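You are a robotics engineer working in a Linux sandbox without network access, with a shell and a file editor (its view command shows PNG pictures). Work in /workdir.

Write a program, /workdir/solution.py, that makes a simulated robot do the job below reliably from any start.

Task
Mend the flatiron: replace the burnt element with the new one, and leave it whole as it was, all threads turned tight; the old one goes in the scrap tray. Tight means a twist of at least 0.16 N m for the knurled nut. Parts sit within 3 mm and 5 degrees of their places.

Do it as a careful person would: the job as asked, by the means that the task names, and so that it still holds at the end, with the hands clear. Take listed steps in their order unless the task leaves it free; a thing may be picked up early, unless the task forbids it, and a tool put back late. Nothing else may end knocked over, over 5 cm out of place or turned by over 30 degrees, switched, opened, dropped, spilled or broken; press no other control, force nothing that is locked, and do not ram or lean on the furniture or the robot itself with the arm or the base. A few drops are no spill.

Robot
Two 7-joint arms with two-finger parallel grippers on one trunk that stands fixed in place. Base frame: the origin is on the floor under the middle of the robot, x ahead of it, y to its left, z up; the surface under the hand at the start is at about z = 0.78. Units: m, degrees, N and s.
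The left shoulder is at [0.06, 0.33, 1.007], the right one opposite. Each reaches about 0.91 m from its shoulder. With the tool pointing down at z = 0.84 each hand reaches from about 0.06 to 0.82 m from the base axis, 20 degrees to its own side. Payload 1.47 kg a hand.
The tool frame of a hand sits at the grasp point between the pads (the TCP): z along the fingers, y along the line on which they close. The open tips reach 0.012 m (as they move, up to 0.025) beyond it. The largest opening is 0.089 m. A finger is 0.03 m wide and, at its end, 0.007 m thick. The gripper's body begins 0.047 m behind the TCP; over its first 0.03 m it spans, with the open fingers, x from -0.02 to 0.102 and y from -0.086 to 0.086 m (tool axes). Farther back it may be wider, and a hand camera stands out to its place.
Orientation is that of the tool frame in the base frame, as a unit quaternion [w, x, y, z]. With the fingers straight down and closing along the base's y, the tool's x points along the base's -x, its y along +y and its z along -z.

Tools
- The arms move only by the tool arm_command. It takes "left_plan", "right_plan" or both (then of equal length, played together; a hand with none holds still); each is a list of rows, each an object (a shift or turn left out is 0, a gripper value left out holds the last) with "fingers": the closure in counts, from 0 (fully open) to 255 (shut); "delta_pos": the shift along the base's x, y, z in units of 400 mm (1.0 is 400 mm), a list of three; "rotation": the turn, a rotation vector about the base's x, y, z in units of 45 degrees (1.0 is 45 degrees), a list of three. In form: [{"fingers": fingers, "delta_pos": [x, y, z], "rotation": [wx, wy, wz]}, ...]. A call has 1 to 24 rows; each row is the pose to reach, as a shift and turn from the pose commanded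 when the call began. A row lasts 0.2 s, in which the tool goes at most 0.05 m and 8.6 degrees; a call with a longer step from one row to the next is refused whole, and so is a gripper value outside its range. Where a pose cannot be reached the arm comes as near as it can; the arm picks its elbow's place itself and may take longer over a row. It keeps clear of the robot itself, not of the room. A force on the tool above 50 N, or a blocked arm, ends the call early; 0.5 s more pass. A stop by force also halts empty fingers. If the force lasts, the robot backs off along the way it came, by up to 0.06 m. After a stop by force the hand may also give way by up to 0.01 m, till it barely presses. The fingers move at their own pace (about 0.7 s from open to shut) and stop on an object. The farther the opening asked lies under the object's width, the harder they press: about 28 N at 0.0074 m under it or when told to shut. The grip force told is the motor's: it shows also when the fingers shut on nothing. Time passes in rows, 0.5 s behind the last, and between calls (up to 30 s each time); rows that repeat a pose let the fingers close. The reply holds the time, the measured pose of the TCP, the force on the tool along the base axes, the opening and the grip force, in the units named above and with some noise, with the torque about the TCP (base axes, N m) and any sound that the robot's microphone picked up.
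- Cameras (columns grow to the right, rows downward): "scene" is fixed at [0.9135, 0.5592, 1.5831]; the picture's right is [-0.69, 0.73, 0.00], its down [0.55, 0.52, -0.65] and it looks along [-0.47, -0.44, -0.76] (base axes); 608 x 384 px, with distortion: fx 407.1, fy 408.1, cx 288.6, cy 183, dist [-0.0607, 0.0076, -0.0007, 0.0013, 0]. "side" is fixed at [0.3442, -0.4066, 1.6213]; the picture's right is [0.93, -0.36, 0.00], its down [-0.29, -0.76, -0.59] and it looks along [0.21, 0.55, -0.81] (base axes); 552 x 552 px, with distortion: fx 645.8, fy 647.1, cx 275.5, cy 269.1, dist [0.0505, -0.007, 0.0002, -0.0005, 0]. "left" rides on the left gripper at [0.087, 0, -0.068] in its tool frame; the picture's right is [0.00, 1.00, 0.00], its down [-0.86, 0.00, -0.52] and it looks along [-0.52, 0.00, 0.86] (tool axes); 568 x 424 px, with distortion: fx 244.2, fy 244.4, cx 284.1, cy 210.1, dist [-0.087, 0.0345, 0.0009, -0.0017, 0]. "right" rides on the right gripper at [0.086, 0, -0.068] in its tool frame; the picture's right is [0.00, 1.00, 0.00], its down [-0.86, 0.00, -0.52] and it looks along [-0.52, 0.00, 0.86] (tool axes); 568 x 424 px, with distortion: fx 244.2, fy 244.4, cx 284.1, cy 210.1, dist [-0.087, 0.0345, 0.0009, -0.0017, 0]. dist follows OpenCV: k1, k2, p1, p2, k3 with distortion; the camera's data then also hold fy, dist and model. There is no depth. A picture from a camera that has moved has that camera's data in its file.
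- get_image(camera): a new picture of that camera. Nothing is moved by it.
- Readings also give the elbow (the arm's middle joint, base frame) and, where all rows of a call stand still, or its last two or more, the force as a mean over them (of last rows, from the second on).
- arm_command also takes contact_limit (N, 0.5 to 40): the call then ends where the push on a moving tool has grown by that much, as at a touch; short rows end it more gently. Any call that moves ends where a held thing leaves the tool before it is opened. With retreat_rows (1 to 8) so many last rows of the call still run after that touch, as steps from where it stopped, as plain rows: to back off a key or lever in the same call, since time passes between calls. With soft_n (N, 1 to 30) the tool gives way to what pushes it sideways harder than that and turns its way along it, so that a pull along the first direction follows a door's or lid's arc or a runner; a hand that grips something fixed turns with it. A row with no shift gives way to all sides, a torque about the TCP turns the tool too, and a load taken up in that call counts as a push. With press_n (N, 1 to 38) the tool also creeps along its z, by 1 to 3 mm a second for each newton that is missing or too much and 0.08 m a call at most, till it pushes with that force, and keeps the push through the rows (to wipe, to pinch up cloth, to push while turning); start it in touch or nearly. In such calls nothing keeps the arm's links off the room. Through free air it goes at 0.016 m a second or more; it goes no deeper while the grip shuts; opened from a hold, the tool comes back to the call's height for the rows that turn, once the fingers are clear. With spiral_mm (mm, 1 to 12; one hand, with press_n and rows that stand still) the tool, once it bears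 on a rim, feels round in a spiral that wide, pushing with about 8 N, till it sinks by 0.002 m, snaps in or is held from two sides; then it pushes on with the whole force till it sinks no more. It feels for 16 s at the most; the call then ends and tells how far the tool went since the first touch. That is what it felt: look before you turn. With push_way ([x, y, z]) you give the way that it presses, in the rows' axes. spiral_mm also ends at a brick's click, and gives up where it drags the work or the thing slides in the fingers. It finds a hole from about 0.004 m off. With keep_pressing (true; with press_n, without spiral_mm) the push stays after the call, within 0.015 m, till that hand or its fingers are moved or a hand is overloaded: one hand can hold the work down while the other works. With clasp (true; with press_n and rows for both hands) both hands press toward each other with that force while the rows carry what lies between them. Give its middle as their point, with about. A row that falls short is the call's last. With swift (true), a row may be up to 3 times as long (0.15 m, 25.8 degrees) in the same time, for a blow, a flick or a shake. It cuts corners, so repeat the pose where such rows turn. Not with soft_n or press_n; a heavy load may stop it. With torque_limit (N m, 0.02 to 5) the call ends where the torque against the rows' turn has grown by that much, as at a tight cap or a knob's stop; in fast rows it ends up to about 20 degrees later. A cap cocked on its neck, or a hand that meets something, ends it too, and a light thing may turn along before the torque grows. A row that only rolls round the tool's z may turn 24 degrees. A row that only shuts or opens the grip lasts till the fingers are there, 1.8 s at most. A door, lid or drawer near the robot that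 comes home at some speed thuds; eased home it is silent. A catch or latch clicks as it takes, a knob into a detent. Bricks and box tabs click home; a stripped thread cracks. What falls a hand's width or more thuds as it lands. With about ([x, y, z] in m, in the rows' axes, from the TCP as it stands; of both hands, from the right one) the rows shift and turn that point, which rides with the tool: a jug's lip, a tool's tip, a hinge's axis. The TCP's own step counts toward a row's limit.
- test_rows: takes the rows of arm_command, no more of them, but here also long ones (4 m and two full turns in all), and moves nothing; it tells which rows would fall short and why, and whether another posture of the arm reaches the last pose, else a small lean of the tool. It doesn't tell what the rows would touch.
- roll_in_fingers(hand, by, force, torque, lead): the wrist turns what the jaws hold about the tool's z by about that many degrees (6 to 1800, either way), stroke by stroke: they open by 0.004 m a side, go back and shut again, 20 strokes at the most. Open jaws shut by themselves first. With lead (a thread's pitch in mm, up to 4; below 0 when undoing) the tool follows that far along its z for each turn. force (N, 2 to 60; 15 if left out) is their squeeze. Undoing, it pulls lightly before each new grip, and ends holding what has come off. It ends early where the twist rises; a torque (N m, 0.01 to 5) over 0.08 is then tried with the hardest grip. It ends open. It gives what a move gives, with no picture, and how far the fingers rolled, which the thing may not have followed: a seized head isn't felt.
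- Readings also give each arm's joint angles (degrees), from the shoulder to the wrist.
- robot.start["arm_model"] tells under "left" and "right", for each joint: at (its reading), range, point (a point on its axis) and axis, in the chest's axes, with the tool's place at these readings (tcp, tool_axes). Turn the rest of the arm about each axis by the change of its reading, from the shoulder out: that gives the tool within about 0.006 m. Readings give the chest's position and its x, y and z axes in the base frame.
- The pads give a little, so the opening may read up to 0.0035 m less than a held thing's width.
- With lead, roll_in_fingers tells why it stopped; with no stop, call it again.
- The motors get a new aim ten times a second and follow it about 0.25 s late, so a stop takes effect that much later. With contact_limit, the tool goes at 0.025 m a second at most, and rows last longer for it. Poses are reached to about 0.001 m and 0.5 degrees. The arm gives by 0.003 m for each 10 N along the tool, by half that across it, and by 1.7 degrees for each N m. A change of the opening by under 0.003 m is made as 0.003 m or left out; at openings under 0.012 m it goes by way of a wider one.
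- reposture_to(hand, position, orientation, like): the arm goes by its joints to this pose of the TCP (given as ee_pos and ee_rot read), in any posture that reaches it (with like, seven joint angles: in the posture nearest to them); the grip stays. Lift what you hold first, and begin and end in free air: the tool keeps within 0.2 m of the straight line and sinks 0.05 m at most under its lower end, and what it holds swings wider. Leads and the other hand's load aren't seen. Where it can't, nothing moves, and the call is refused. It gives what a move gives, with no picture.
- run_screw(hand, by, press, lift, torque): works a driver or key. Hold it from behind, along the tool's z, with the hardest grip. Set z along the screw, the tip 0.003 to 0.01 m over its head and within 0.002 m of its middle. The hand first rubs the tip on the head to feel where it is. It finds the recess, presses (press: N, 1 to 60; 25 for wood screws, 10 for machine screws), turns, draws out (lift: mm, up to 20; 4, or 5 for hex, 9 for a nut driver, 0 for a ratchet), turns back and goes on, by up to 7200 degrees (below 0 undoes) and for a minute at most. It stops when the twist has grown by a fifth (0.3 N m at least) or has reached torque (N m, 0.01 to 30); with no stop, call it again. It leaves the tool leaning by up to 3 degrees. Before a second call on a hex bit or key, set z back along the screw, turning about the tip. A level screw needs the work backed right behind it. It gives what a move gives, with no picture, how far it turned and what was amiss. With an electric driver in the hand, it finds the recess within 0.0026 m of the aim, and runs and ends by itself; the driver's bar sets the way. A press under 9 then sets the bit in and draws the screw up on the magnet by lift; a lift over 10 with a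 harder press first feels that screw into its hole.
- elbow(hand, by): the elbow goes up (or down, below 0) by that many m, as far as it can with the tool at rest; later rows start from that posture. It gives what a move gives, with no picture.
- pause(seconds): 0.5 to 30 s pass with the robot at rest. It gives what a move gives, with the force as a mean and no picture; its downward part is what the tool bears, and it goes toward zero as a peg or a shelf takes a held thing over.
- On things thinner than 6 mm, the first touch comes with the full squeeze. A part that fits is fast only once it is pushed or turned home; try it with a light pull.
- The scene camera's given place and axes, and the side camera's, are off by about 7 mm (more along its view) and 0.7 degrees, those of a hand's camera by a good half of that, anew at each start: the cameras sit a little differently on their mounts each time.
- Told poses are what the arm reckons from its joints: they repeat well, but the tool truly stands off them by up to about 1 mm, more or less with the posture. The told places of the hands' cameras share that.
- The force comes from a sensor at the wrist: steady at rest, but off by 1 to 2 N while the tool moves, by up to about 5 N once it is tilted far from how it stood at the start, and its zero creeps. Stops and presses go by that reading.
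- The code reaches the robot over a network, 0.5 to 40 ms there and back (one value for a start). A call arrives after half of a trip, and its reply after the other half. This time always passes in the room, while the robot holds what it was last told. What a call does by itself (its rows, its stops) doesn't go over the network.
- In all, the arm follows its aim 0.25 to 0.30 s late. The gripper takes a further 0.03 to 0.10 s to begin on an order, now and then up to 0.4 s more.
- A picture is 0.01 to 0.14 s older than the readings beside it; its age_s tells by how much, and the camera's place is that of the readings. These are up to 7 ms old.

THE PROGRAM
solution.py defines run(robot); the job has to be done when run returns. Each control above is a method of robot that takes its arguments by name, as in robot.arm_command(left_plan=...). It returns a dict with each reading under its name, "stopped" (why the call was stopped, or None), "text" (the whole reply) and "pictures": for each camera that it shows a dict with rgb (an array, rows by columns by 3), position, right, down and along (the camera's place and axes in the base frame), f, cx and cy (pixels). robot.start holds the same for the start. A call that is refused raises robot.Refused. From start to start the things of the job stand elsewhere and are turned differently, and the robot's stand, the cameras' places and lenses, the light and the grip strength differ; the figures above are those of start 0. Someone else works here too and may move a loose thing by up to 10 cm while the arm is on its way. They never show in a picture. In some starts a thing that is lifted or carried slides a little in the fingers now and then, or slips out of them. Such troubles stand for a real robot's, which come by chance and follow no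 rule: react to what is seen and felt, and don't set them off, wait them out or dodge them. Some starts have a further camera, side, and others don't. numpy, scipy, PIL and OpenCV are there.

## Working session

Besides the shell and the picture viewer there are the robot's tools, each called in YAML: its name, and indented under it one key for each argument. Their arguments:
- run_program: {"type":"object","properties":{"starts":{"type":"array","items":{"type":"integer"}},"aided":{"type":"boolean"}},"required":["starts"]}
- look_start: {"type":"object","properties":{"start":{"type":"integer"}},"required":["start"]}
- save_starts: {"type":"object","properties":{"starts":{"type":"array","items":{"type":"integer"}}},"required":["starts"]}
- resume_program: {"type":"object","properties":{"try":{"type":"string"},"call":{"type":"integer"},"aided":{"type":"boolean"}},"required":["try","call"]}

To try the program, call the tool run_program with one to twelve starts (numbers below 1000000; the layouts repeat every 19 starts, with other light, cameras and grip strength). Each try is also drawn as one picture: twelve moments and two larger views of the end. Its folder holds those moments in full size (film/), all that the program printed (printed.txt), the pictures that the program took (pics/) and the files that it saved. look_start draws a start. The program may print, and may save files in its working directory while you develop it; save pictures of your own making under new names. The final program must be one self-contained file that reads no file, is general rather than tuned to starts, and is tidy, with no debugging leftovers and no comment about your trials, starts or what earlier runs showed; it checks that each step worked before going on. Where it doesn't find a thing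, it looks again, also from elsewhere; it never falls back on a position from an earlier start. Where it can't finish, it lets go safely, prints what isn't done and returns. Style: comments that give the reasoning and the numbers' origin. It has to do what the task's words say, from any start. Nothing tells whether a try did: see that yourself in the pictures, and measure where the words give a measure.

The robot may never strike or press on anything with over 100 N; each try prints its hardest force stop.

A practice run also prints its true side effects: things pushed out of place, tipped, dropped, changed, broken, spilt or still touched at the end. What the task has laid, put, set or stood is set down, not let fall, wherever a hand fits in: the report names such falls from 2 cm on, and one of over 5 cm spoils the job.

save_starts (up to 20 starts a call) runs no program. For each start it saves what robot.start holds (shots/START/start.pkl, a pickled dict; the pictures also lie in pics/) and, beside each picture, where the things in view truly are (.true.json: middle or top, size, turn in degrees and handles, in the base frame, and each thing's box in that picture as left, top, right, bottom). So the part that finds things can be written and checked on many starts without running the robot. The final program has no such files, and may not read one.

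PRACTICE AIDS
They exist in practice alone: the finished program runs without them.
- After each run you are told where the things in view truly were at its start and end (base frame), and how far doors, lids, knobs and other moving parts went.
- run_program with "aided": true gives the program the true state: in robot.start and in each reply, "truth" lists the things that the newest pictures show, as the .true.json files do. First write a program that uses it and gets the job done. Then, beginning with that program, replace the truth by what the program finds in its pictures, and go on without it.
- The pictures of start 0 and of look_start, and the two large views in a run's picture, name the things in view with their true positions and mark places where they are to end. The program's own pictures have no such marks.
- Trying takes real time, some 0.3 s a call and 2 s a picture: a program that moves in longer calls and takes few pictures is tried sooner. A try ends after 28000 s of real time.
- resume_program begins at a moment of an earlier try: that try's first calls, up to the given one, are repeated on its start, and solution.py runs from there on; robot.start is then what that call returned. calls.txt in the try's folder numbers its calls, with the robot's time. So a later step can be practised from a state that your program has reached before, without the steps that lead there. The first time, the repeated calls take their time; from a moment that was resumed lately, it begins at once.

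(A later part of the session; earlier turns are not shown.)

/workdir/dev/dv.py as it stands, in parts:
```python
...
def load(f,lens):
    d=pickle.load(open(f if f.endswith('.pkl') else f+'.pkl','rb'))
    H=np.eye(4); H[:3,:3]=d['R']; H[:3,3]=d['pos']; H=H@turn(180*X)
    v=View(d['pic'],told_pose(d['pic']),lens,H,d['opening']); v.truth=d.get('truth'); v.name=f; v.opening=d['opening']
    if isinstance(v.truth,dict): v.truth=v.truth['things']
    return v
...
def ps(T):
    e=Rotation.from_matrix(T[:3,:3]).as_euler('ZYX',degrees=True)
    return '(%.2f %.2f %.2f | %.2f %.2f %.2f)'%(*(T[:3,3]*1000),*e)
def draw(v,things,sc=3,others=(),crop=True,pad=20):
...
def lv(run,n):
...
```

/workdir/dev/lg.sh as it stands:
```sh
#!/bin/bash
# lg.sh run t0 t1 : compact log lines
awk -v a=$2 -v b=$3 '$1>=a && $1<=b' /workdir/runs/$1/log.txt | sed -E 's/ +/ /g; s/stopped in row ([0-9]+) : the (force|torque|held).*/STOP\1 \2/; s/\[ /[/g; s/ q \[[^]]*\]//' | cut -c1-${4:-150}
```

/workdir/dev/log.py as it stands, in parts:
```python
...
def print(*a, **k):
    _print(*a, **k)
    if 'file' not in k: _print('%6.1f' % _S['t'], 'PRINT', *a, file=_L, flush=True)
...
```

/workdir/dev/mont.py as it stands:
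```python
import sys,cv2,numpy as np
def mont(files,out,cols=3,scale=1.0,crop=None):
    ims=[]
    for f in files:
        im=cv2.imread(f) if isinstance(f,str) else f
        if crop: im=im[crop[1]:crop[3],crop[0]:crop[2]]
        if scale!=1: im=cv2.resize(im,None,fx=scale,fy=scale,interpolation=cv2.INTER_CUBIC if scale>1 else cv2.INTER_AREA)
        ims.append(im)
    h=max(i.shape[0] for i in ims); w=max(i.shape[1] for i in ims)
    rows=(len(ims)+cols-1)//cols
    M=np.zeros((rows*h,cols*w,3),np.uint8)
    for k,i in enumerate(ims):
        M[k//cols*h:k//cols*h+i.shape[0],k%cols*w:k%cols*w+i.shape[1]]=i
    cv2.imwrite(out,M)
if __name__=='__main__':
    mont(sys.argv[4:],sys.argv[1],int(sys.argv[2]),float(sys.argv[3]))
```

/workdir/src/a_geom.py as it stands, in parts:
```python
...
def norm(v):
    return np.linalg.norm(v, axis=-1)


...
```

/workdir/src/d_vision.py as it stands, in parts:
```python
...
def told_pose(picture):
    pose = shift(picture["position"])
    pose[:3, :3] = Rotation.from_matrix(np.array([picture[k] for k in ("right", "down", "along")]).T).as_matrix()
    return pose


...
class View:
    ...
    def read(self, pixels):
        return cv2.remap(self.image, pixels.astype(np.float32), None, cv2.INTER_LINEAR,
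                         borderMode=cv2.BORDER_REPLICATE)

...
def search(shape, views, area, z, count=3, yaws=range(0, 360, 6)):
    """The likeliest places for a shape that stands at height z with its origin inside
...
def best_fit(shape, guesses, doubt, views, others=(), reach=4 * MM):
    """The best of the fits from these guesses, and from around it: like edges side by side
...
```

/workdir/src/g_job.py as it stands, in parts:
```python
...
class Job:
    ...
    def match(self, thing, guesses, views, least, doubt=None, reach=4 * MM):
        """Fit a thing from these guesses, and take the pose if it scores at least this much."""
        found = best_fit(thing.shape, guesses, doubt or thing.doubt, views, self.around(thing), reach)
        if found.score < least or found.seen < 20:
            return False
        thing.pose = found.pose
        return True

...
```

View /workdir/v/h.png

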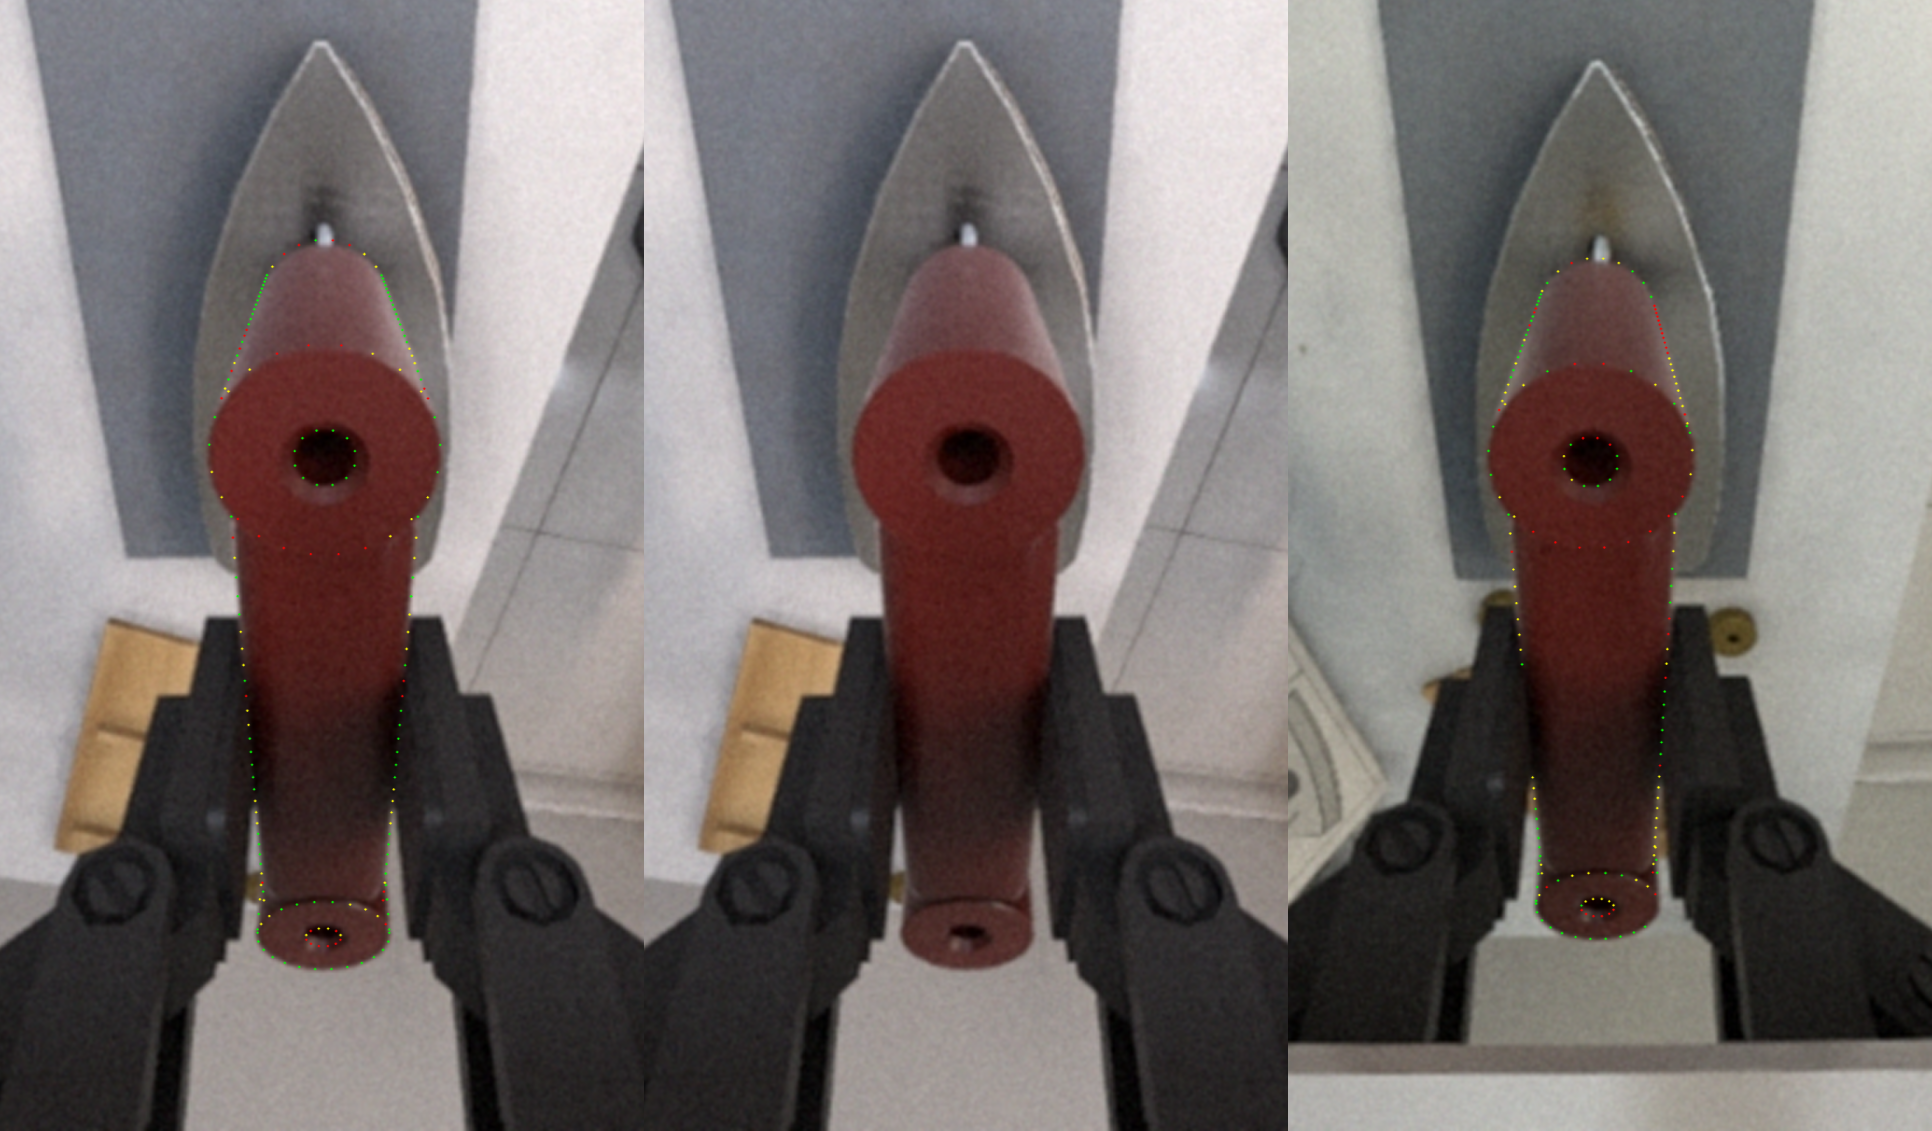

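```bash
cd /workdir && cat dev/shapefit.py | head -60; cat > dev/t8.py <<'E'
exec(open('dev/dv.py').read())
ims=[]
for run,n in (('013_start1',12),('013_start13',15)):
    v=lv(run,n); t=best_fit(v.iron.shape,[v.iron.pose],v.iron.doubt,[v],v.aside); print(ps(v.iron.pose),ps(t.pose),t.score)
    a=draw(v,[t],4,v.aside,crop=False)[4*0:4*380,4*180:4*390]
    b=cv2.resize(v.image.astype(np.uint8)[...,::-1].copy(),None,fx=4,fy=4,interpolation=cv2.INTER_CUBIC)[4*0:4*380,4*180:4*390]
    ims+=[a,b]
cv2.imwrite('v/h.png',cv2.resize(np.hstack(ims[:3]),None,fx=.75,fy=.75,interpolation=cv2.INTER_AREA))
E
python3 dev/t8.py
```

```text
exec(open('/workdir/dev/dv.py').read())
from scipy.spatial import cKDTree
U=[0,0.03,0.12,0.24,0.36,0.48,0.60,0.72,0.86,1.0]
P0=dict(v0=.78,v1=.89,v2=.97,v3=1.0,v4=.99,v5=.935,v6=.81,v7=.63,v8=.35,v9=.03,
 b_h=-90,b_n=109,b_w=54,e_h=-82.5,e_n=100.5,e_w=47,p_h=-80,p_n=97.5,p_w=45,p_c=-61.5,h_h=-86,h_n=106,h_w=50.5,hb_h=-89.5,hb_n=108.5,hb_w=53.5,
 st_r=2.5,st_z=118,bl0=-81,bl1=-67,blw=17,blz=15,tx=-74,ty=9,tr=2.5,e_r=3,p_r=3.3,h_r=3.3,rib=35,ribw=6,ribz=20,p_z=6,dial=18,dial_x=0,
 post=13,bar0=52,bar1=68,barw=12,barc=2,pl0=-80,plw=12,plz0=15,plz1=37,pin0=-91,piny=6,pinz=26,pinr=2,ha_r=3.8,nut=13,nut_r=3.6,
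 s0=-59.2,sp=5.55,s_sl=0.035,s_in=9,s_m=5.5)
def side(p,h,n,w): return np.c_[h+(n-h)*np.array(U),w*np.array([p['v%d'%i] for i in range(len(U))])]
def both(s): return np.r_[s*[1,-1],s[::-1]]
def build(k,p):
    if k=='base':
        S=Shape(k).solid(prism(both(side(p,p['b_h'],p['b_n'],p['b_w'])),0,8),creases=1)
        for x in (-50,50): S.solid(prism(disc(x,0,p['st_r'],12),8,p['st_z']))
    if k in('new','burnt'):
        s=side(p,p['e_h'],p['e_n'],p['e_w'])
        S=Shape(k).solid(prism(both(s),0,2.5)).solid(prism(box(p['bl0'],p['bl1'],-p['blw'],p['blw']),2.5,p['blz']),creases=1)
        for x in (-50,50): S.mark(disc(x,0,p['e_r'],12),2.5,DARK,3)
        for y in (-1,1):
            S.mark(disc(p['tx'],y*p['ty'],p['tr'],8),p['blz']+.5)
            for i in range(25):
                x=p['s0']+p['sp']*i; w=np.interp(x,*s.T)-p['s_m']
                if k=='new' or y>0 or not -12<x<22:
                    S.mark([[x+p['s_sl']*(w-p['s_in'])*.5,y*p['s_in']],[x-p['s_sl']*(w-p['s_in'])*.5,y*w]],2.5,LINE,0.3,closed=False)
    if k=='plate':
        s=side(p,p['p_h'],p['p_n'],p['p_w']); s=np.r_[[[p['p_c'],np.interp(p['p_c'],*s.T)]],s[2:]]
        S=Shape(k).solid(prism(both(s),0,p['p_z'])).solid(prism(box(-p['rib'],p['rib'],-p['ribw'],p['ribw']),p['p_z'],p['ribz']),creases=1)
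        for x in (-50,50): S.mark(disc(x,0,p['p_r'],12),p['p_z'],EDGE,2)
    if k=='hood':
        S=Shape(k).solid(prism(both(side(p,p['hb_h'],p['hb_n'],p['hb_w'])),0,26,both(side(p,p['h_h'],p['h_n'],p['h_w']))),creases=1)
        S.solid(prism(disc(p['dial_x'],0,p['dial']),26,40),DARK)
        for x in (-50,50): S.mark(disc(x,0,p['h_r'],12),26,EDGE,2)
    if k=='handle':
        S=Shape(k,3); c=p['barc']
        for x in (-50,50): S.solid(prism(disc(x,0,p['post']),0,70),creases=.5).mark(disc(x,0,p['ha_r'],12),70,DARK,2)
        S.solid(np.r_[prism(box(-45,45,-p['barw'],p['barw']),p['bar0']+c,p['bar1']-c),prism(box(-45,45,c-p['barw'],p['barw']-c),p['bar0'],p['bar1'])])
        S.solid(prism(box(p['pl0'],-55,-p['plw'],p['plw']),p['plz0'],p['plz1']))
        for y in (-1,1): S.solid(prism(disc(y*p['piny'],p['pinz'],p['pinr'],8),p['pin0'],-78)[:,[2,0,1]])
    if k=='nut':
        S=Shape(k,2).solid(prism(disc(0,0,p['nut']),0,12),creases=1).mark(disc(0,0,p['nut_r'],12),12,DARK)
    return S
MAT=Shape('mat',8).solid(prism(box(-125,125,-75,75),0,4),DARK)
lens=Lens(); lens.error=pickle.load(open('v/lens0.pkl','rb'))
ZS=dict(base=0,burnt=8,plate=10.5,hood=8,handle=34)
M0=flat(.53995,.16946,.7787,-91.27)
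inst=[]
def onmat(f,keys,extra=()):
    v=load('runs/'+f,lens); m=Thing(MAT,M0,(2,2,1.5,.1,.1,.5)); 
    if not extra: fit([m],[v],2*MM)
    I=m.pose@shift(-.01,0,.004); T=[]
    for k in keys:
        if k=='nuts': T+=[['nut',I@shift(x,0,.104),(1,1,.3,0,0,0)] for x in (-.05,.05)]
        else: T.append([k,I@shift(0,0,ZS[k]*MM),(.7,.7,.3,.1,.1,.4)])
    inst.append((v,T+[[k,v.hand@turn(180*Y)@G,d] for k,G,d in extra]))
for i in (0,1,2,3,4,5): onmat('002_start0/s%02d'%i,['base','hood','handle','nuts'])
for f in ['b00','b01','b02','d_above']: onmat('005_start0/'+f,['base','hood'])
for i in range(6): onmat('006_start0/c%02d'%i,['base','burnt','plate'])
onmat('007_start0/p_above',['base','burnt','plate'])
for f in ['e00','e01','e02','e03','e04','e2_above','e1_above']: onmat('007_start0/'+f,['base','burnt'])
def held(f,k,G,d=(2,.5,1.5,.5,1,.5)):
(665.53 188.19 783.94 | -80.52 0.00 0.00) (665.18 185.55 783.93 | -81.07 0.00 0.00) 0.5963446055329371
(592.47 97.65 784.01 | -95.71 0.00 0.00) (592.63 99.54 783.97 | -95.27 0.00 0.00) 0.6001869165938515
```

View /workdir/v/h.png

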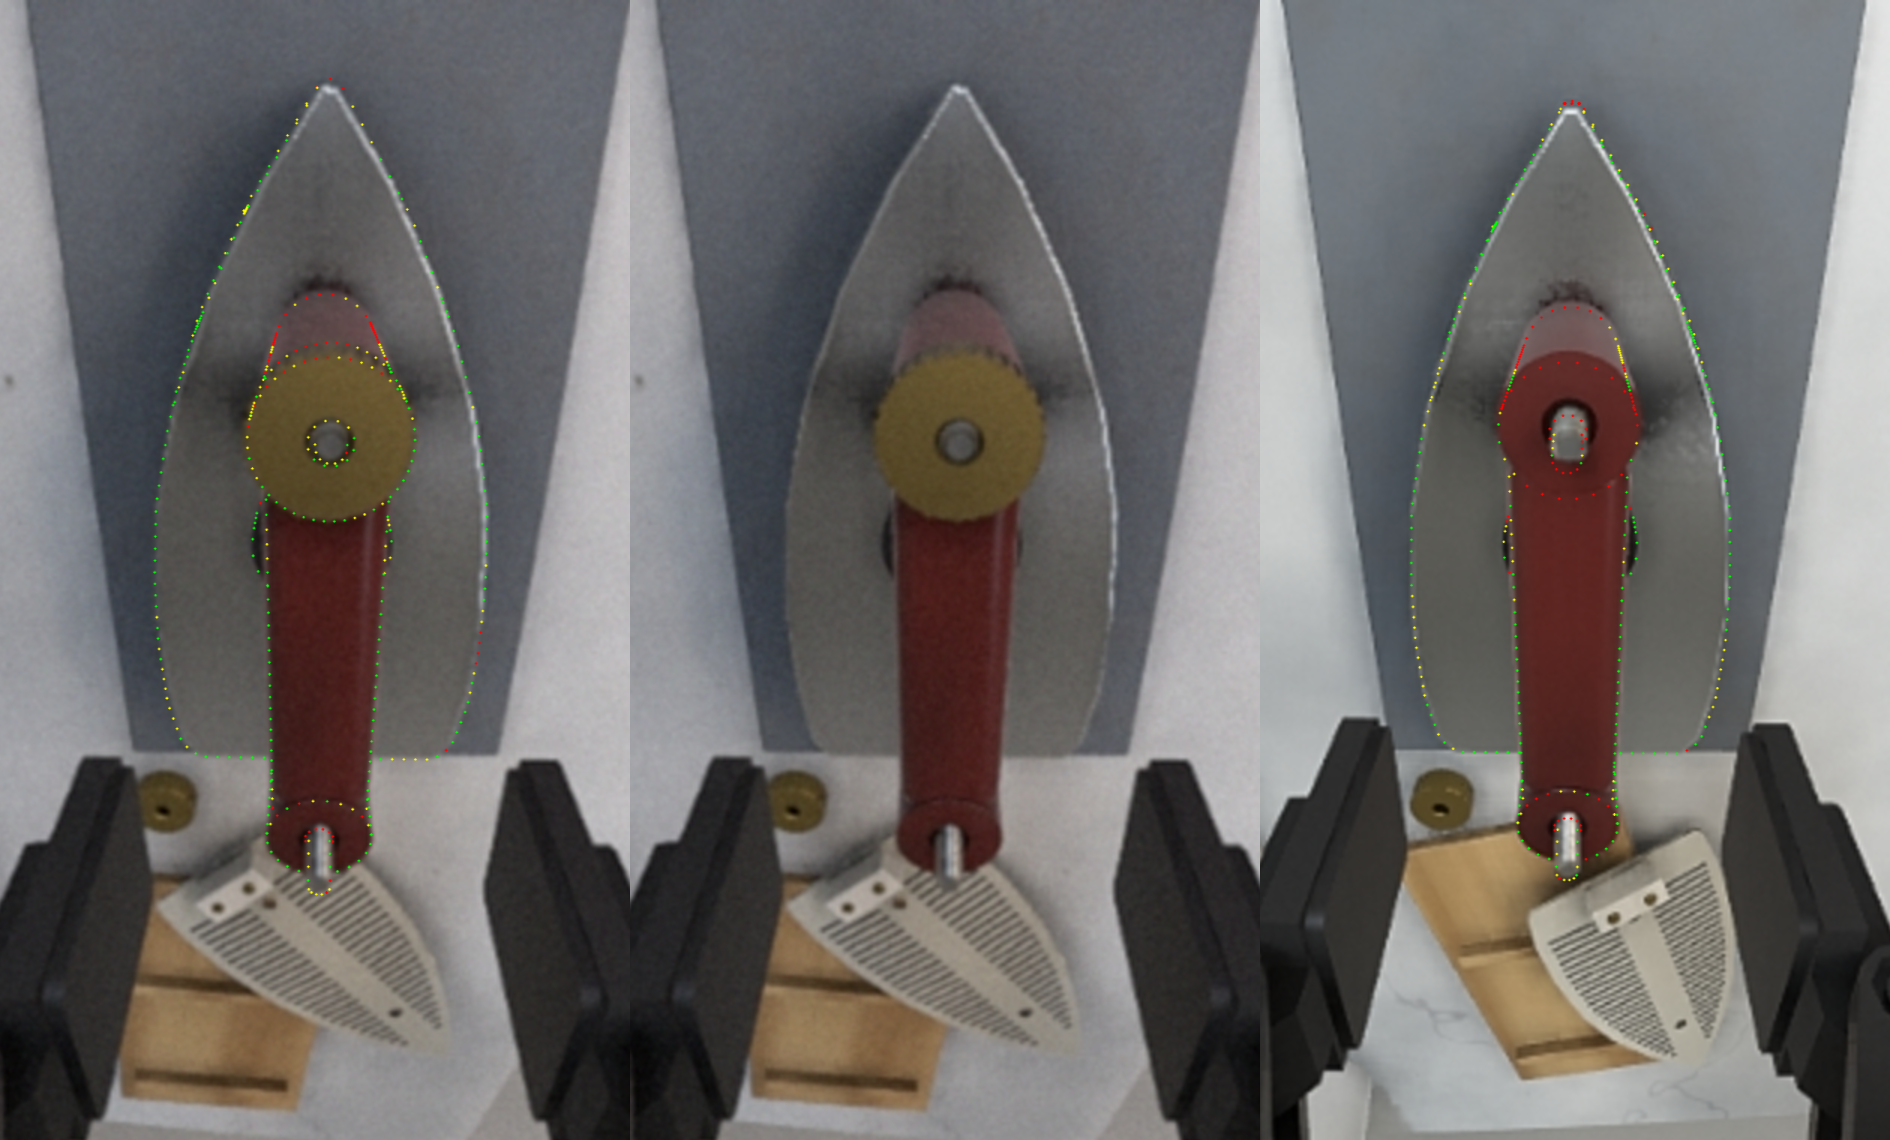

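```bash
cd /workdir && sed -n 60,140p dev/shapefit.py; python3 - <<'E'
import json,glob
d=json.load(open(glob.glob('shots/0/pics/*scene.true.json')[0])) if glob.glob('shots/0/pics/*scene.true.json') else None
T=d['things'] if isinstance(d,dict) else d
for t in T: print({k:v for k,v in t.items() if k!='box'})
E
nproc; cat > dev/t8.py <<'E'
exec(open('dev/dv.py').read())
for run in ('013_start1','013_start13'):
  o=[]
  for n in range(6,40):
    v=lv(run,n); p=v.d['pic']
    o.append('%d:%s'%(n,((told_pose(p)-v.told)[:3,3]*1000).round(1).tolist()))
  print(' '.join(o))
E
python3 dev/t8.py
```

```text
def held(f,k,G,d=(2,.5,1.5,.5,1,.5)):
    v=load('runs/'+f,lens); inst.append((v,[[k,v.hand@turn(180*Y)@G,d]]))
for f in ['005_start0/h_up','005_start0/h_mid','005_start0/h_grip']: held(f,'handle',shift(0,0,.817-.892))
for f in ['006_start0/d_up','006_start0/d_mid']: held(f,'hood',shift(0,0,.791-.846))
for f in ['007_start0/p_up','007_start0/p_mid','007_start0/p_grip']: held(f,'plate',shift(0,0,.7935-.829))
for f in ['005_start0/n0_up','005_start0/n1_up']: held(f,'nut',shift(0,0,-.0265),(2,.5,.7,.5,.5,0))
def table(f,k,T,d): inst.append((load('runs/'+f,lens),[[k,T,d]]))
for f in ['006_start0/c00','006_start0/c01','006_start0/c02','006_start0/c04','007_start0/p_above','005_start0/b01']:
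    v=load('runs/'+f,lens); h=tr(v,'red flatiron handle')[0]; table(f,'handle',flat(*h['centre'][:2],.779,h['yaw'])@shift(.009,0,0),(2,2,.7,.2,.2,1))
if __name__=='__main__':
    p=dict(P0); keys=['base','new','burnt','plate','hood','handle','nut']
    if os.path.exists('v/params.pkl') and len(sys.argv)>1: p.update(pickle.load(open('v/params.pkl','rb')))
    S={k:build(k,p) for k in keys}
    # new element: multi-view first
    VN=[load('runs/002_start0/s%02d'%i,lens) for i in (6,7,8,9)]
    best=None
    for a in (-8,0,8):
      for b in (0,8):
        t=Thing(S['new'],flat(.489,.404,.7995,176)@turn([a,b,0])@shift(-.009,0,-.008),(5,5,5,5,5,3)); fit([t],VN,5*MM,rounds=12)
        print(ps(t.pose),t.score)
        if best is None or t.score>best.score: best=t
    for v in VN: inst.append((v,[['new',best.pose,(.7,.7,.4,.2,.2,.2)]]))
    names=[n for n in p if n not in('v3','b_w0')]; sig=np.array([.03 if n[0]=='v' or n=='s_sl' else .1 if n=='sp' else 2 for n in names])
    prior=[[e[1].copy() for e in T] for v,T in inst]
    for it,reach in enumerate([2,1.5,1,1,.7,.5,.4,.4]):
        S={k:build(k,p) for k in keys}; D={}
        for k in keys:
            D[k]=np.zeros((len(S[k].samples),3,len(names)))
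            for j,n in enumerate(names):
                q=dict(p); q[n]+=sig[j]*2e-3; s2=build(k,q).samples
                if len(s2)==len(S[k].samples) and np.array_equal(s2,S[k].samples): continue
                d,ix=cKDTree(s2[:,:3]).query(S[k].samples[:,:3]); D[k][:,:,j]=np.where((d<5e-5)[:,None],(s2[ix,:3]-S[k].samples[:,:3])/2e-3,0)
        N=np.eye(len(names)); b=-np.array([p[n]-P0[n] for n in names])/sig; back=[]; sc={}
        for (v,T),pr in zip(inst,prior):
            th=[Thing(S[k],P_) for k,P_,d in T]
            for e,t,p0 in zip(T,th,pr):
                pts,al,ou,ki,w=t.edges(v,th)
                if len(pts)<5: continue
                off,win,cl,g=match_edges(v,pts,al,ou,ki,reach*MM*(2 if it==0 else 1))
                ix=cKDTree(S[e[0]].samples[:,:3]).query(carry(inv(t.pose),pts))[1]; R=t.pose[:3,:3]
                A=np.einsum('ni,nij->nj',g@R,D[e[0]][ix])*(it>0); scl=np.array(e[2])*[MM,MM,MM,*np.radians([1,1,1])]
                B=np.c_[g@R,np.cross(pts-t.pose[:3,3],g)@R]*scl
                dT=inv(p0)@t.pose; mv=np.r_[dT[:3,3],Rotation.from_matrix(dT[:3,:3]).as_rotvec()]/np.maximum(scl,1e-9)*(scl>0)
                tw=w*cl/(1+(off/(.7*win))**2)**2/win**2
                BB=np.eye(6)+B.T@(B*tw[:,None]); BA=B.T@(A*tw[:,None]); Bb=B.T@(off*tw)-mv
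                N+=A.T@(A*tw[:,None])-BA.T@np.linalg.solve(BB,BA); b+=A.T@(off*tw)-BA.T@np.linalg.solve(BB,Bb)
                back.append((e,BB,BA,Bb,scl)); sc.setdefault(e[0],[]).append((w*cl*np.exp(-.5*off**2)).sum()/w.sum())
        st=np.linalg.solve(N,b)
        for j,n in enumerate(names): p[n]+=st[j]*sig[j]
        for e,BB,BA,Bb,scl in back:
            s=np.linalg.solve(BB,Bb-BA@st)*scl; e[1]=e[1]@shift(s[:3])@turn(np.degrees(s[3:]))
        print(it,{k:round(np.mean(x),3) for k,x in sc.items()},flush=True)
    sd=np.sqrt(np.diag(np.linalg.inv(N)))*sig
    print(', '.join('%s=%.3f(%.2f)'%(n,p[n],s) for n,s in zip(names,sd)))
    pickle.dump(p,open('v/params.pkl','wb')); S={k:build(k,p) for k in keys}
    for i,((v,T),pr) in enumerate(zip(inst,prior)):
        th=[Thing(S[k],P_) for k,P_,d in T]; im=draw(v,th,4); s=min(600/im.shape[0],600/im.shape[1]); cv2.imwrite('v/i%02d.png'%i,cv2.resize(im,None,fx=s,fy=s,interpolation=cv2.INTER_AREA))
        print(i,v.name[5:],*[e[0]+str((inv(p0)@e[1])[:3,3].round(4)*1000) for e,p0 in zip(T,pr)])
{'name': 'flatiron base', 'centre': [0.539, 0.17, 0.843], 'size': [0.199, 0.108, 0.118], 'yaw': -91.0, 'tilt': 0, 'foot_top_z': [0.784, 0.902]}
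{'name': 'new element', 'centre': [0.489, 0.404, 0.8], 'size': [0.183, 0.094, 0.016], 'yaw': 176.0, 'tilt': 8, 'foot_top_z': [0.777, 0.822]}
{'name': 'chrome hood', 'centre': [0.539, 0.17, 0.812], 'size': [0.198, 0.107, 0.04], 'yaw': -91.0, 'tilt': 0, 'foot_top_z': [0.792, 0.832]}
{'name': 'red flatiron handle', 'centre': [0.54, 0.189, 0.853], 'size': [0.145, 0.026, 0.07], 'yaw': -91.0, 'tilt': 0, 'foot_top_z': [0.818, 0.888]}
{'name': 'knurled nut', 'centre': [0.54, 0.23, 0.894], 'size': [0.026, 0.025, 0.012], 'yaw': -91.0, 'tilt': 0, 'foot_top_z': [0.888, 0.9]}
{'name': 'knurled nut', 'centre': [0.538, 0.13, 0.894], 'size': [0.026, 0.025, 0.012], 'yaw': -91.0, 'tilt': 0, 'foot_top_z': [0.888, 0.9]}
{'name': 'scrap', 'top': [0.537, -0.113, 0.784], 'size': [0.229, 0.129], 'yaw': -91.0}
{'name': 'element rest', 'centre': [0.553, 0.438, 0.788], 'size': [0.21, 0.11, 0.016], 'yaw': -65.0, 'tilt': 0, 'foot_top_z': [0.78, 0.796]}
{'name': 'scrap tray', 'centre': [0.537, -0.113, 0.791], 'size': [0.235, 0.135, 0.022], 'yaw': -91.0, 'tilt': 0, 'foot_top_z': [0.78, 0.802]}
{'name': 'grey silicone mat', 'centre': [0.539, 0.17, 0.782], 'size': [0.25, 0.15, 0.004], 'yaw': -91.0, 'tilt': 0, 'foot_top_z': [0.78, 0.784]}
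2
6:[0.2, -0.6, 0.4] 7:[-0.7, -0.0, -0.1] 8:[-0.6, -0.1, 0.2] 9:[-0.6, 0.2, 0.1] 10:[-0.8, 0.1, 0.0] 11:[-0.5, -0.1, 0.2] 12:[-0.6, -0.2, -0.0] 13:[-0.6, -0.3, 0.1] 14:[-0.5, -0.0, -0.0] 15:[-0.3, 0.1, 0.2] 16:[-0.6, 0.1, 0.2] 17:[-0.4, 0.1, -0.1] 18:[-0.7, 0.6, -0.1] 19:[-0.2, -0.7, 0.5] 20:[-0.3, -1.0, 0.2] 21:[-0.9, 0.0, -0.1] 22:[-0.1, -0.1, 0.2] 23:[-0.4, 0.0, 0.1] 24:[-0.0, -1.2, 0.2] 25:[-0.6, -0.0, 0.2] 26:[-0.4, -0.3, -0.1] 27:[-0.6, 0.2, -0.3] 28:[-0.5, 0.3, 0.2] 29:[0.2, -0.8, 0.4] 30:[-0.9, -0.0, 0.1] 31:[-0.6, -0.0, -0.1] 32:[-0.5, 0.5, 0.2] 33:[-0.5, -0.0, -0.1] 34:[-0.3, 0.1, -0.2] 35:[-0.4, 0.1, 0.4] 36:[-0.6, -0.0, 0.2] 37:[-0.2, 0.0, 0.0] 38:[-0.6, 0.0, 0.1] 39:[-0.2, -0.6, 0.1]
6:[-0.2, 0.6, 0.3] 7:[0.5, 0.9, 0.4] 8:[0.7, 0.5, 0.7] 9:[0.5, 0.5, 0.6] 10:[0.6, 0.6, 0.6] 11:[0.4, 0.6, 0.4] 12:[0.5, 0.9, 0.4] 13:[0.7, 0.3, 0.3] 14:[0.5, 0.4, 0.3] 15:[0.7, 0.7, 0.4] 16:[0.4, 0.4, 0.5] 17:[0.4, 0.6, 0.3] 18:[0.5, 0.5, 0.2] 19:[0.6, 0.8, 0.6] 20:[0.6, 0.3, 0.3] 21:[0.7, 0.6, 0.5] 22:[0.3, 0.5, -0.0] 23:[0.5, 0.5, 0.2] 24:[-0.4, 1.3, 0.2] 25:[0.6, 0.6, 0.5] 26:[0.8, 0.7, 0.3] 27:[0.5, 0.9, 0.5] 28:[0.4, 0.7, 0.4] 29:[-0.9, 0.6, 0.0] 30:[0.7, 0.6, 0.4] 31:[0.3, 0.8, 0.4] 32:[0.7, 0.6, 0.3] 33:[-0.6, 0.7, 0.1] 34:[0.7, 0.5, 0.3] 35:[-0.9, 1.0, 0.0] 36:[0.6, 0.4, 0.3] 37:[0.4, 0.4, 0.5] 38:[-1.0, 0.8, 0.0] 39:[0.5, 0.6, 0.6]
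```

```bash
cd /workdir && dev/lg.sh 013_start1 64 150 190 | grep -v "^ *[0-9.]* look" | head -60
```

```text
 64.8 . (665.7 188.6 950.3 | -80.3 0.1 -0.1) lag [0.3 0.4 -0.2] F [0.2 0.2 0.3] tz 0.0 op 55.2 0.0 
 64.8 FIT iron [8] g1 score 0.61 tone 0.73 seen 405 (665.4 187.1 784.0 | -80.8 0.0 0.0) ERR [-0. -1.8 -0. ] yaw 0.2 tilt 0
 64.8 DRAW_IN iron
 64.8 => False cpu 0.0
 64.8 => front 0.480 left 0.650 (525.0 322.5 780.0 | -110.0 0.0 0.0) (532.5 120.0 780.0 | 100.0 0.0 0.0) (525.0 -90.0 780.0 | -80.0 0.0 0.0) (705.0 337.5 780.0 | -70.0 0.0 0.0) (510.0 427.5 
 64.8 TRANSFER nut
 64.8 RELEASE
 64.8 FIND nut
 71.0 . (665.4 186.3 950.6 | -80.9 -0.2 -0.0) lag [0. -0.8 0.1] F [0. -0.2 0. ] tz 0.0 op 55.2 0.0 
 71.0 FIT iron [9] g1 score 0.60 tone 0.70 seen 426 (665.5 188.2 783.9 | -80.5 0.0 0.0) ERR [0.2 -0.7 -0.1] yaw 0.5 tilt 0
 71.0 PICK nut
 71.0 UNSCREW nut
 74.5 . (657.2 237.3 950.4 | -169.1 -0.0 0.1) lag [-0.1 -0.2 -0.1] F [0. -0.1 -0.1] tz -0.01 op 55.2 0.1 
 74.5 GRASP nut
 76.9 . (656.7 237.8 915.2 | -169.0 -0.0 0.1) lag [-0.6 0.3 -0.2] F [0.1 -0.2 0.1] tz 0.0 op 55.2 0.0 
 78.2 . (656.7 237.6 915.4 | -169.0 -0.0 0.1) lag [-0.6 0.1 -0. ] F [0.2 -0.7 0.4] tz 0.0 op 26.0 27.9 
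 81.7 . (657.1 237.8 916.5 | 151.6 0.1 -0.0) lag [-0.2 0.3 0.2] F [-2.6 1.2 0.6] tz -0.03 op 26.0 27.9 
 85.5 . (656.9 236.9 916.8 | -168.9 0.1 -0.3) lag [-0.4 -0.6 0.5] F [-0.1 -0.2 0.2] tz 0.01 op 32.9 0.0 
 89.3 . (657.7 237.4 917.6 | 151.3 -0.1 -0.1) lag [0.4 -0.1 0.4] F [0.3 -1. -0.1] tz 0.03 op 25.5 28.4 
 93.0 . (657.6 237.3 916.8 | -169.1 0.2 0.0) lag [0.3 -0.2 -0.4] F [0. -0.2 -0.1] tz 0.0 op 32.9 0.0 
 96.8 . (657.7 237.3 918.2 | 151.3 -0.1 0.0) lag [0.4 -0.2 0.1] F [0.1 0.2 0.1] tz -0.03 op 25.5 27.9 
 100.5 . (656.6 236.9 917.7 | -168.9 0.4 -0.1) lag [-0.7 -0.6 -0.4] F [0. -0.1 0.1] tz -0.01 op 32.4 0.0 
 104.2 . (657.3 237.6 918.9 | 151.2 0.0 0.0) lag [0. 0.1 -0.1] F [0. -0.2 0.1] tz 0.01 op 24.8 27.8 
 108.1 . (657.3 237.6 919.4 | -168.7 0.2 0.0) lag [0. 0.1 0.4] F [0. -0.1 -0.1] tz 0.0 op 33.1 0.1 
 111.8 . (657.1 237.5 920.2 | 151.3 0.3 0.1) lag [-0.2 -0. 0.3] F [-0.1 0.2 0. ] tz -0.02 op 24.8 27.9 
 115.6 . (657.3 237.3 920.2 | -169.0 0.1 0.0) lag [0. -0.2 0.3] F [-0.2 -0.3 0. ] tz 0.0 op 33.1 0.1 
 119.3 . (656.9 237.5 921.2 | 151.4 0.0 0.1) lag [-0.4 -0. 0.4] F [0.2 0. -0.2] tz 0.01 op 25.3 28.1 
 123.2 . (657.0 237.6 920.7 | -169.0 0.3 0.1) lag [-0.3 0.1 -0.1] F [0.1 -0.5 -0.1] tz 0.0 op 32.4 0.0 
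 126.9 . (656.9 237.9 921.6 | 151.4 0.2 -0.1) lag [-0.4 0.4 -0.1] F [0. -0.1 -0.3] tz 0.0 op 25.5 27.8 
 128.8 . (656.9 237.5 931.3 | 151.0 0.3 -0.1) lag [-0.4 -0. -0.4] F [0.1 -0.2 -0.5] tz -0.01 op 25.5 28.0 
 130.4 . (657.5 237.9 950.5 | 151.0 0.2 -0.2) lag [0.2 0.4 0.5] F [0.1 -0.3 -0.5] tz -0.01 op 25.5 28.5 
 130.4 LAY nut
 135.2 . (705.0 336.9 950.5 | -69.9 0.0 0.0) lag [-0. -0.6 0.5] F [0.1 -0.2 -0.5] tz 0.0 op 25.5 27.9 
 135.2 MEASURE_HOLD
 135.2 FIT nut [10] g1 score 0.79 tone 0.64 seen 67 (704.7 337.9 922.8 | -69.8 -0.9 -0.0) ERR [-0.3 1. -0.2] yaw 153.2 tilt 0
 135.2 => hold - nominal (-1.1 0.1 -0.2 | 0.0 -0.8 -0.0) cpu 0.2
 137.0 . (705.1 336.2 837.7 | -69.8 0.7 -0.0) lag [-0.3 0.1 0. ] F [0.2 -0.3 -0.4] tz -0.01 op 25.5 27.8 
 138.9 . (705.4 336.5 812.5 | -69.8 0.7 -0.0) lag [-0. 0.4 -0.2] F [0. -0.3 -0.5] tz 0.0 op 25.5 27.9 
 140.4 . (705.6 336.4 808.0 | -69.8 0.6 -0.1) lag [0.2 0.3 8.3] F [0.3 -0.4 0.1] tz 0.0 op 25.5 27.8 STOP5 force
 140.4 RELEASE
 141.5 . (705.6 336.4 808.0 | -69.8 0.7 -0.0) lag [0. 0. 0.] F [0.1 -0.3 0. ] tz 0.0 op 54.7 0.1 
 142.6 . (705.4 336.0 837.7 | -69.8 0.6 -0.1) lag [-0.2 -0.4 -0.3] F [0. -0.3 -0.1] tz 0.0 op 54.7 0.1 
 143.9 . (705.3 335.6 950.4 | -69.8 0.6 -0.1) lag [-0.3 -0.8 -0.1] F [-0.1 -0.2 0.1] tz -0.01 op 54.7 0.0 
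 143.9 FIND nut
 144.8 . (704.9 337.5 950.0 | -69.8 0.2 0.1) lag [-0.3 -0.3 -0.5] F [0. -0.4 -0.1] tz -0.01 op 54.7 0.0 
 144.8 FIT nut [11] g1 score 0.70 tone 0.90 seen 87 (705.4 336.7 780.3 | -69.8 -0.2 -0.2) ERR [0.4 -0.3 0.3] yaw 152.2 tilt 0
 144.8 TRANSFER nut
 144.8 RELEASE
 144.8 FIND nut
 146.2 . (665.7 187.6 950.4 | -80.6 0.0 0.0) lag [0.2 -0.6 -0.1] F [0. -1.1 -0.3] tz 0.01 op 54.7 0.1 
 146.2 FIT iron [12] g1 score 0.60 tone 0.73 seen 349 (665.2 185.6 783.9 | -81.1 0.0 0.0) ERR [-0.3 -3.3 -0.1] yaw -0.1 tilt 0
 146.2 PICK nut
 146.2 UNSCREW nut
 149.6 . (673.0 136.3 950.9 | -177.6 -0.2 0.1) lag [0.1 0.1 0.4] F [0.1 -0.1 -0.1] tz -0.01 op 54.7 0.0 
 149.6 GRASP nut
```

```bash
cd /workdir && cat > dev/t8.py <<'E'
import re,pickle,numpy as np
np.set_printoptions(suppress=True,precision=1)
rows=[]
for run in ('013_start0','013_start1','013_start13','013_start10'):
    L=open('runs/%s/log.txt'%run).read().split('\n'); P=[]
    for l in L:
        m=re.match(r'\s*([\d.]+)\s+\. \(([-\d.]+) ([-\d.]+) ([-\d.]+) \|',l)
        if m: P.append([float(x) for x in m.groups()])
        m=re.search(r'FIT (iron) \[(\d+)\] g1 .*ERR \[(.*?)\]',l)
        if m and P[-1][3]<955:
            d=pickle.load(open('runs/%s/v%03d.pkl'%(run,int(m.group(2))),'rb')); e=np.array(m.group(3).split(),float)
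            mv=np.array(P[-1])-P[-2]; n=np.linalg.norm(mv[1:3])
            if n>50: rows.append((d['pic']['age_s'],run[4:],m.group(2),round(mv[0],1),round(n),round(e[:2]@mv[1:3]/n,1)))
for r in sorted(rows): print(*r,end=' | ')
E
python3 dev/t8.py; grep -n reposture runs/013_start1/calls.txt | head -3; sed -n 1,12p runs/013_start1/calls.txt | cut -c1-200
```

```text
0.017 start10 16 3.0 316 -0.1 | 0.021 start0 12 2.3 163 0.0 | 0.021 start0 15 1.4 146 -0.3 | 0.021 start0 33 5.4 221 0.4 | 0.021 start10 22 4.8 209 -0.7 | 0.022 start0 21 3.3 416 0.6 | 0.023 start0 75 1.2 191 0.2 | 0.023 start10 8 1.3 305 -0.5 | 0.024 start0 8 2.0 225 0.2 | 0.025 start10 111 2.0 152 -0.3 | 0.026 start0 61 2.0 185 -0.2 | 0.027 start0 28 1.9 207 -0.1 | 0.027 start10 31 4.7 268 0.6 | 0.029 start10 13 1.8 385 0.9 | 0.03 start0 18 2.2 187 0.1 | 0.03 start0 25 5.8 291 0.4 | 0.03 start10 35 1.2 80 -1.7 | 0.03 start10 72 2.0 152 -0.8 | 0.032 start0 38 5.4 223 0.4 | 0.035 start0 73 1.3 51 0.2 | 0.038 start10 29 5.4 223 -0.5 | 0.038 start10 59 2.0 151 -0.7 | 0.039 start0 68 1.9 119 -0.5 | 0.04 start10 26 6.3 219 -0.3 | 0.04 start10 98 2.0 151 -0.9 | 0.043 start10 19 2.5 154 0.3 | 0.044 start0 40 5.3 223 0.5 | 0.044 start10 85 2.2 151 -0.8 | 0.048 start0 44 1.0 81 -0.7 | 0.049 start0 77 1.2 51 -0.8 | 0.093 start1 55 1.5 50 0.6 | 0.096 start1 32 1.7 79 -0.4 | 0.099 start1 12 1.4 155 3.3 | 0.1 start13 45 4.4 178 -1.0 | 0.101 start13 25 5.4 263 0.9 | 0.103 start13 51 4.4 180 -0.5 | 0.104 start1 15 2.7 286 -0.1 | 0.105 start1 50 1.0 111 0.1 | 0.105 start13 21 3.0 180 1.1 | 0.107 start13 39 4.4 179 -1.1 | 0.11 start1 25 6.1 272 -1.0 | 0.112 start1 54 1.2 51 0.7 | 0.112 start13 15 1.5 158 1.8 | 0.113 start1 28 2.1 209 0.3 | 0.115 start13 57 4.4 180 -0.7 | 0.116 start13 8 1.2 256 1.0 | 0.117 start1 8 1.2 238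 1.8 | 0.118 start13 34 4.4 179 -0.1 | 0.119 start13 12 1.5 152 -1.3 | 0.119 start13 28 2.9 229 0.1 | 0.12 start1 18 2.0 311 0.9 | 0.121 start1 21 5.2 149 -0.4 | 0.121 start1 59 1.1 51 -0.7 | 0.122 start13 18 2.5 151 1.5 | 0.123 start1 57 2.5 330 -0.0 | 3:3 10.7 s reposture_to
5:5 17.5 s reposture_to
7:7 30.3 s reposture_to
1 2.7 s arm_command
2 4.3 s arm_command
3 10.7 s reposture_to
4 10.7 s get_image
5 17.5 s reposture_to
6 17.5 s get_image
7 30.3 s reposture_to
8 30.3 s get_image
9 33.3 s reposture_to
10 33.3 s get_image
11 36.3 s reposture_to
12 36.3 s get_image
```

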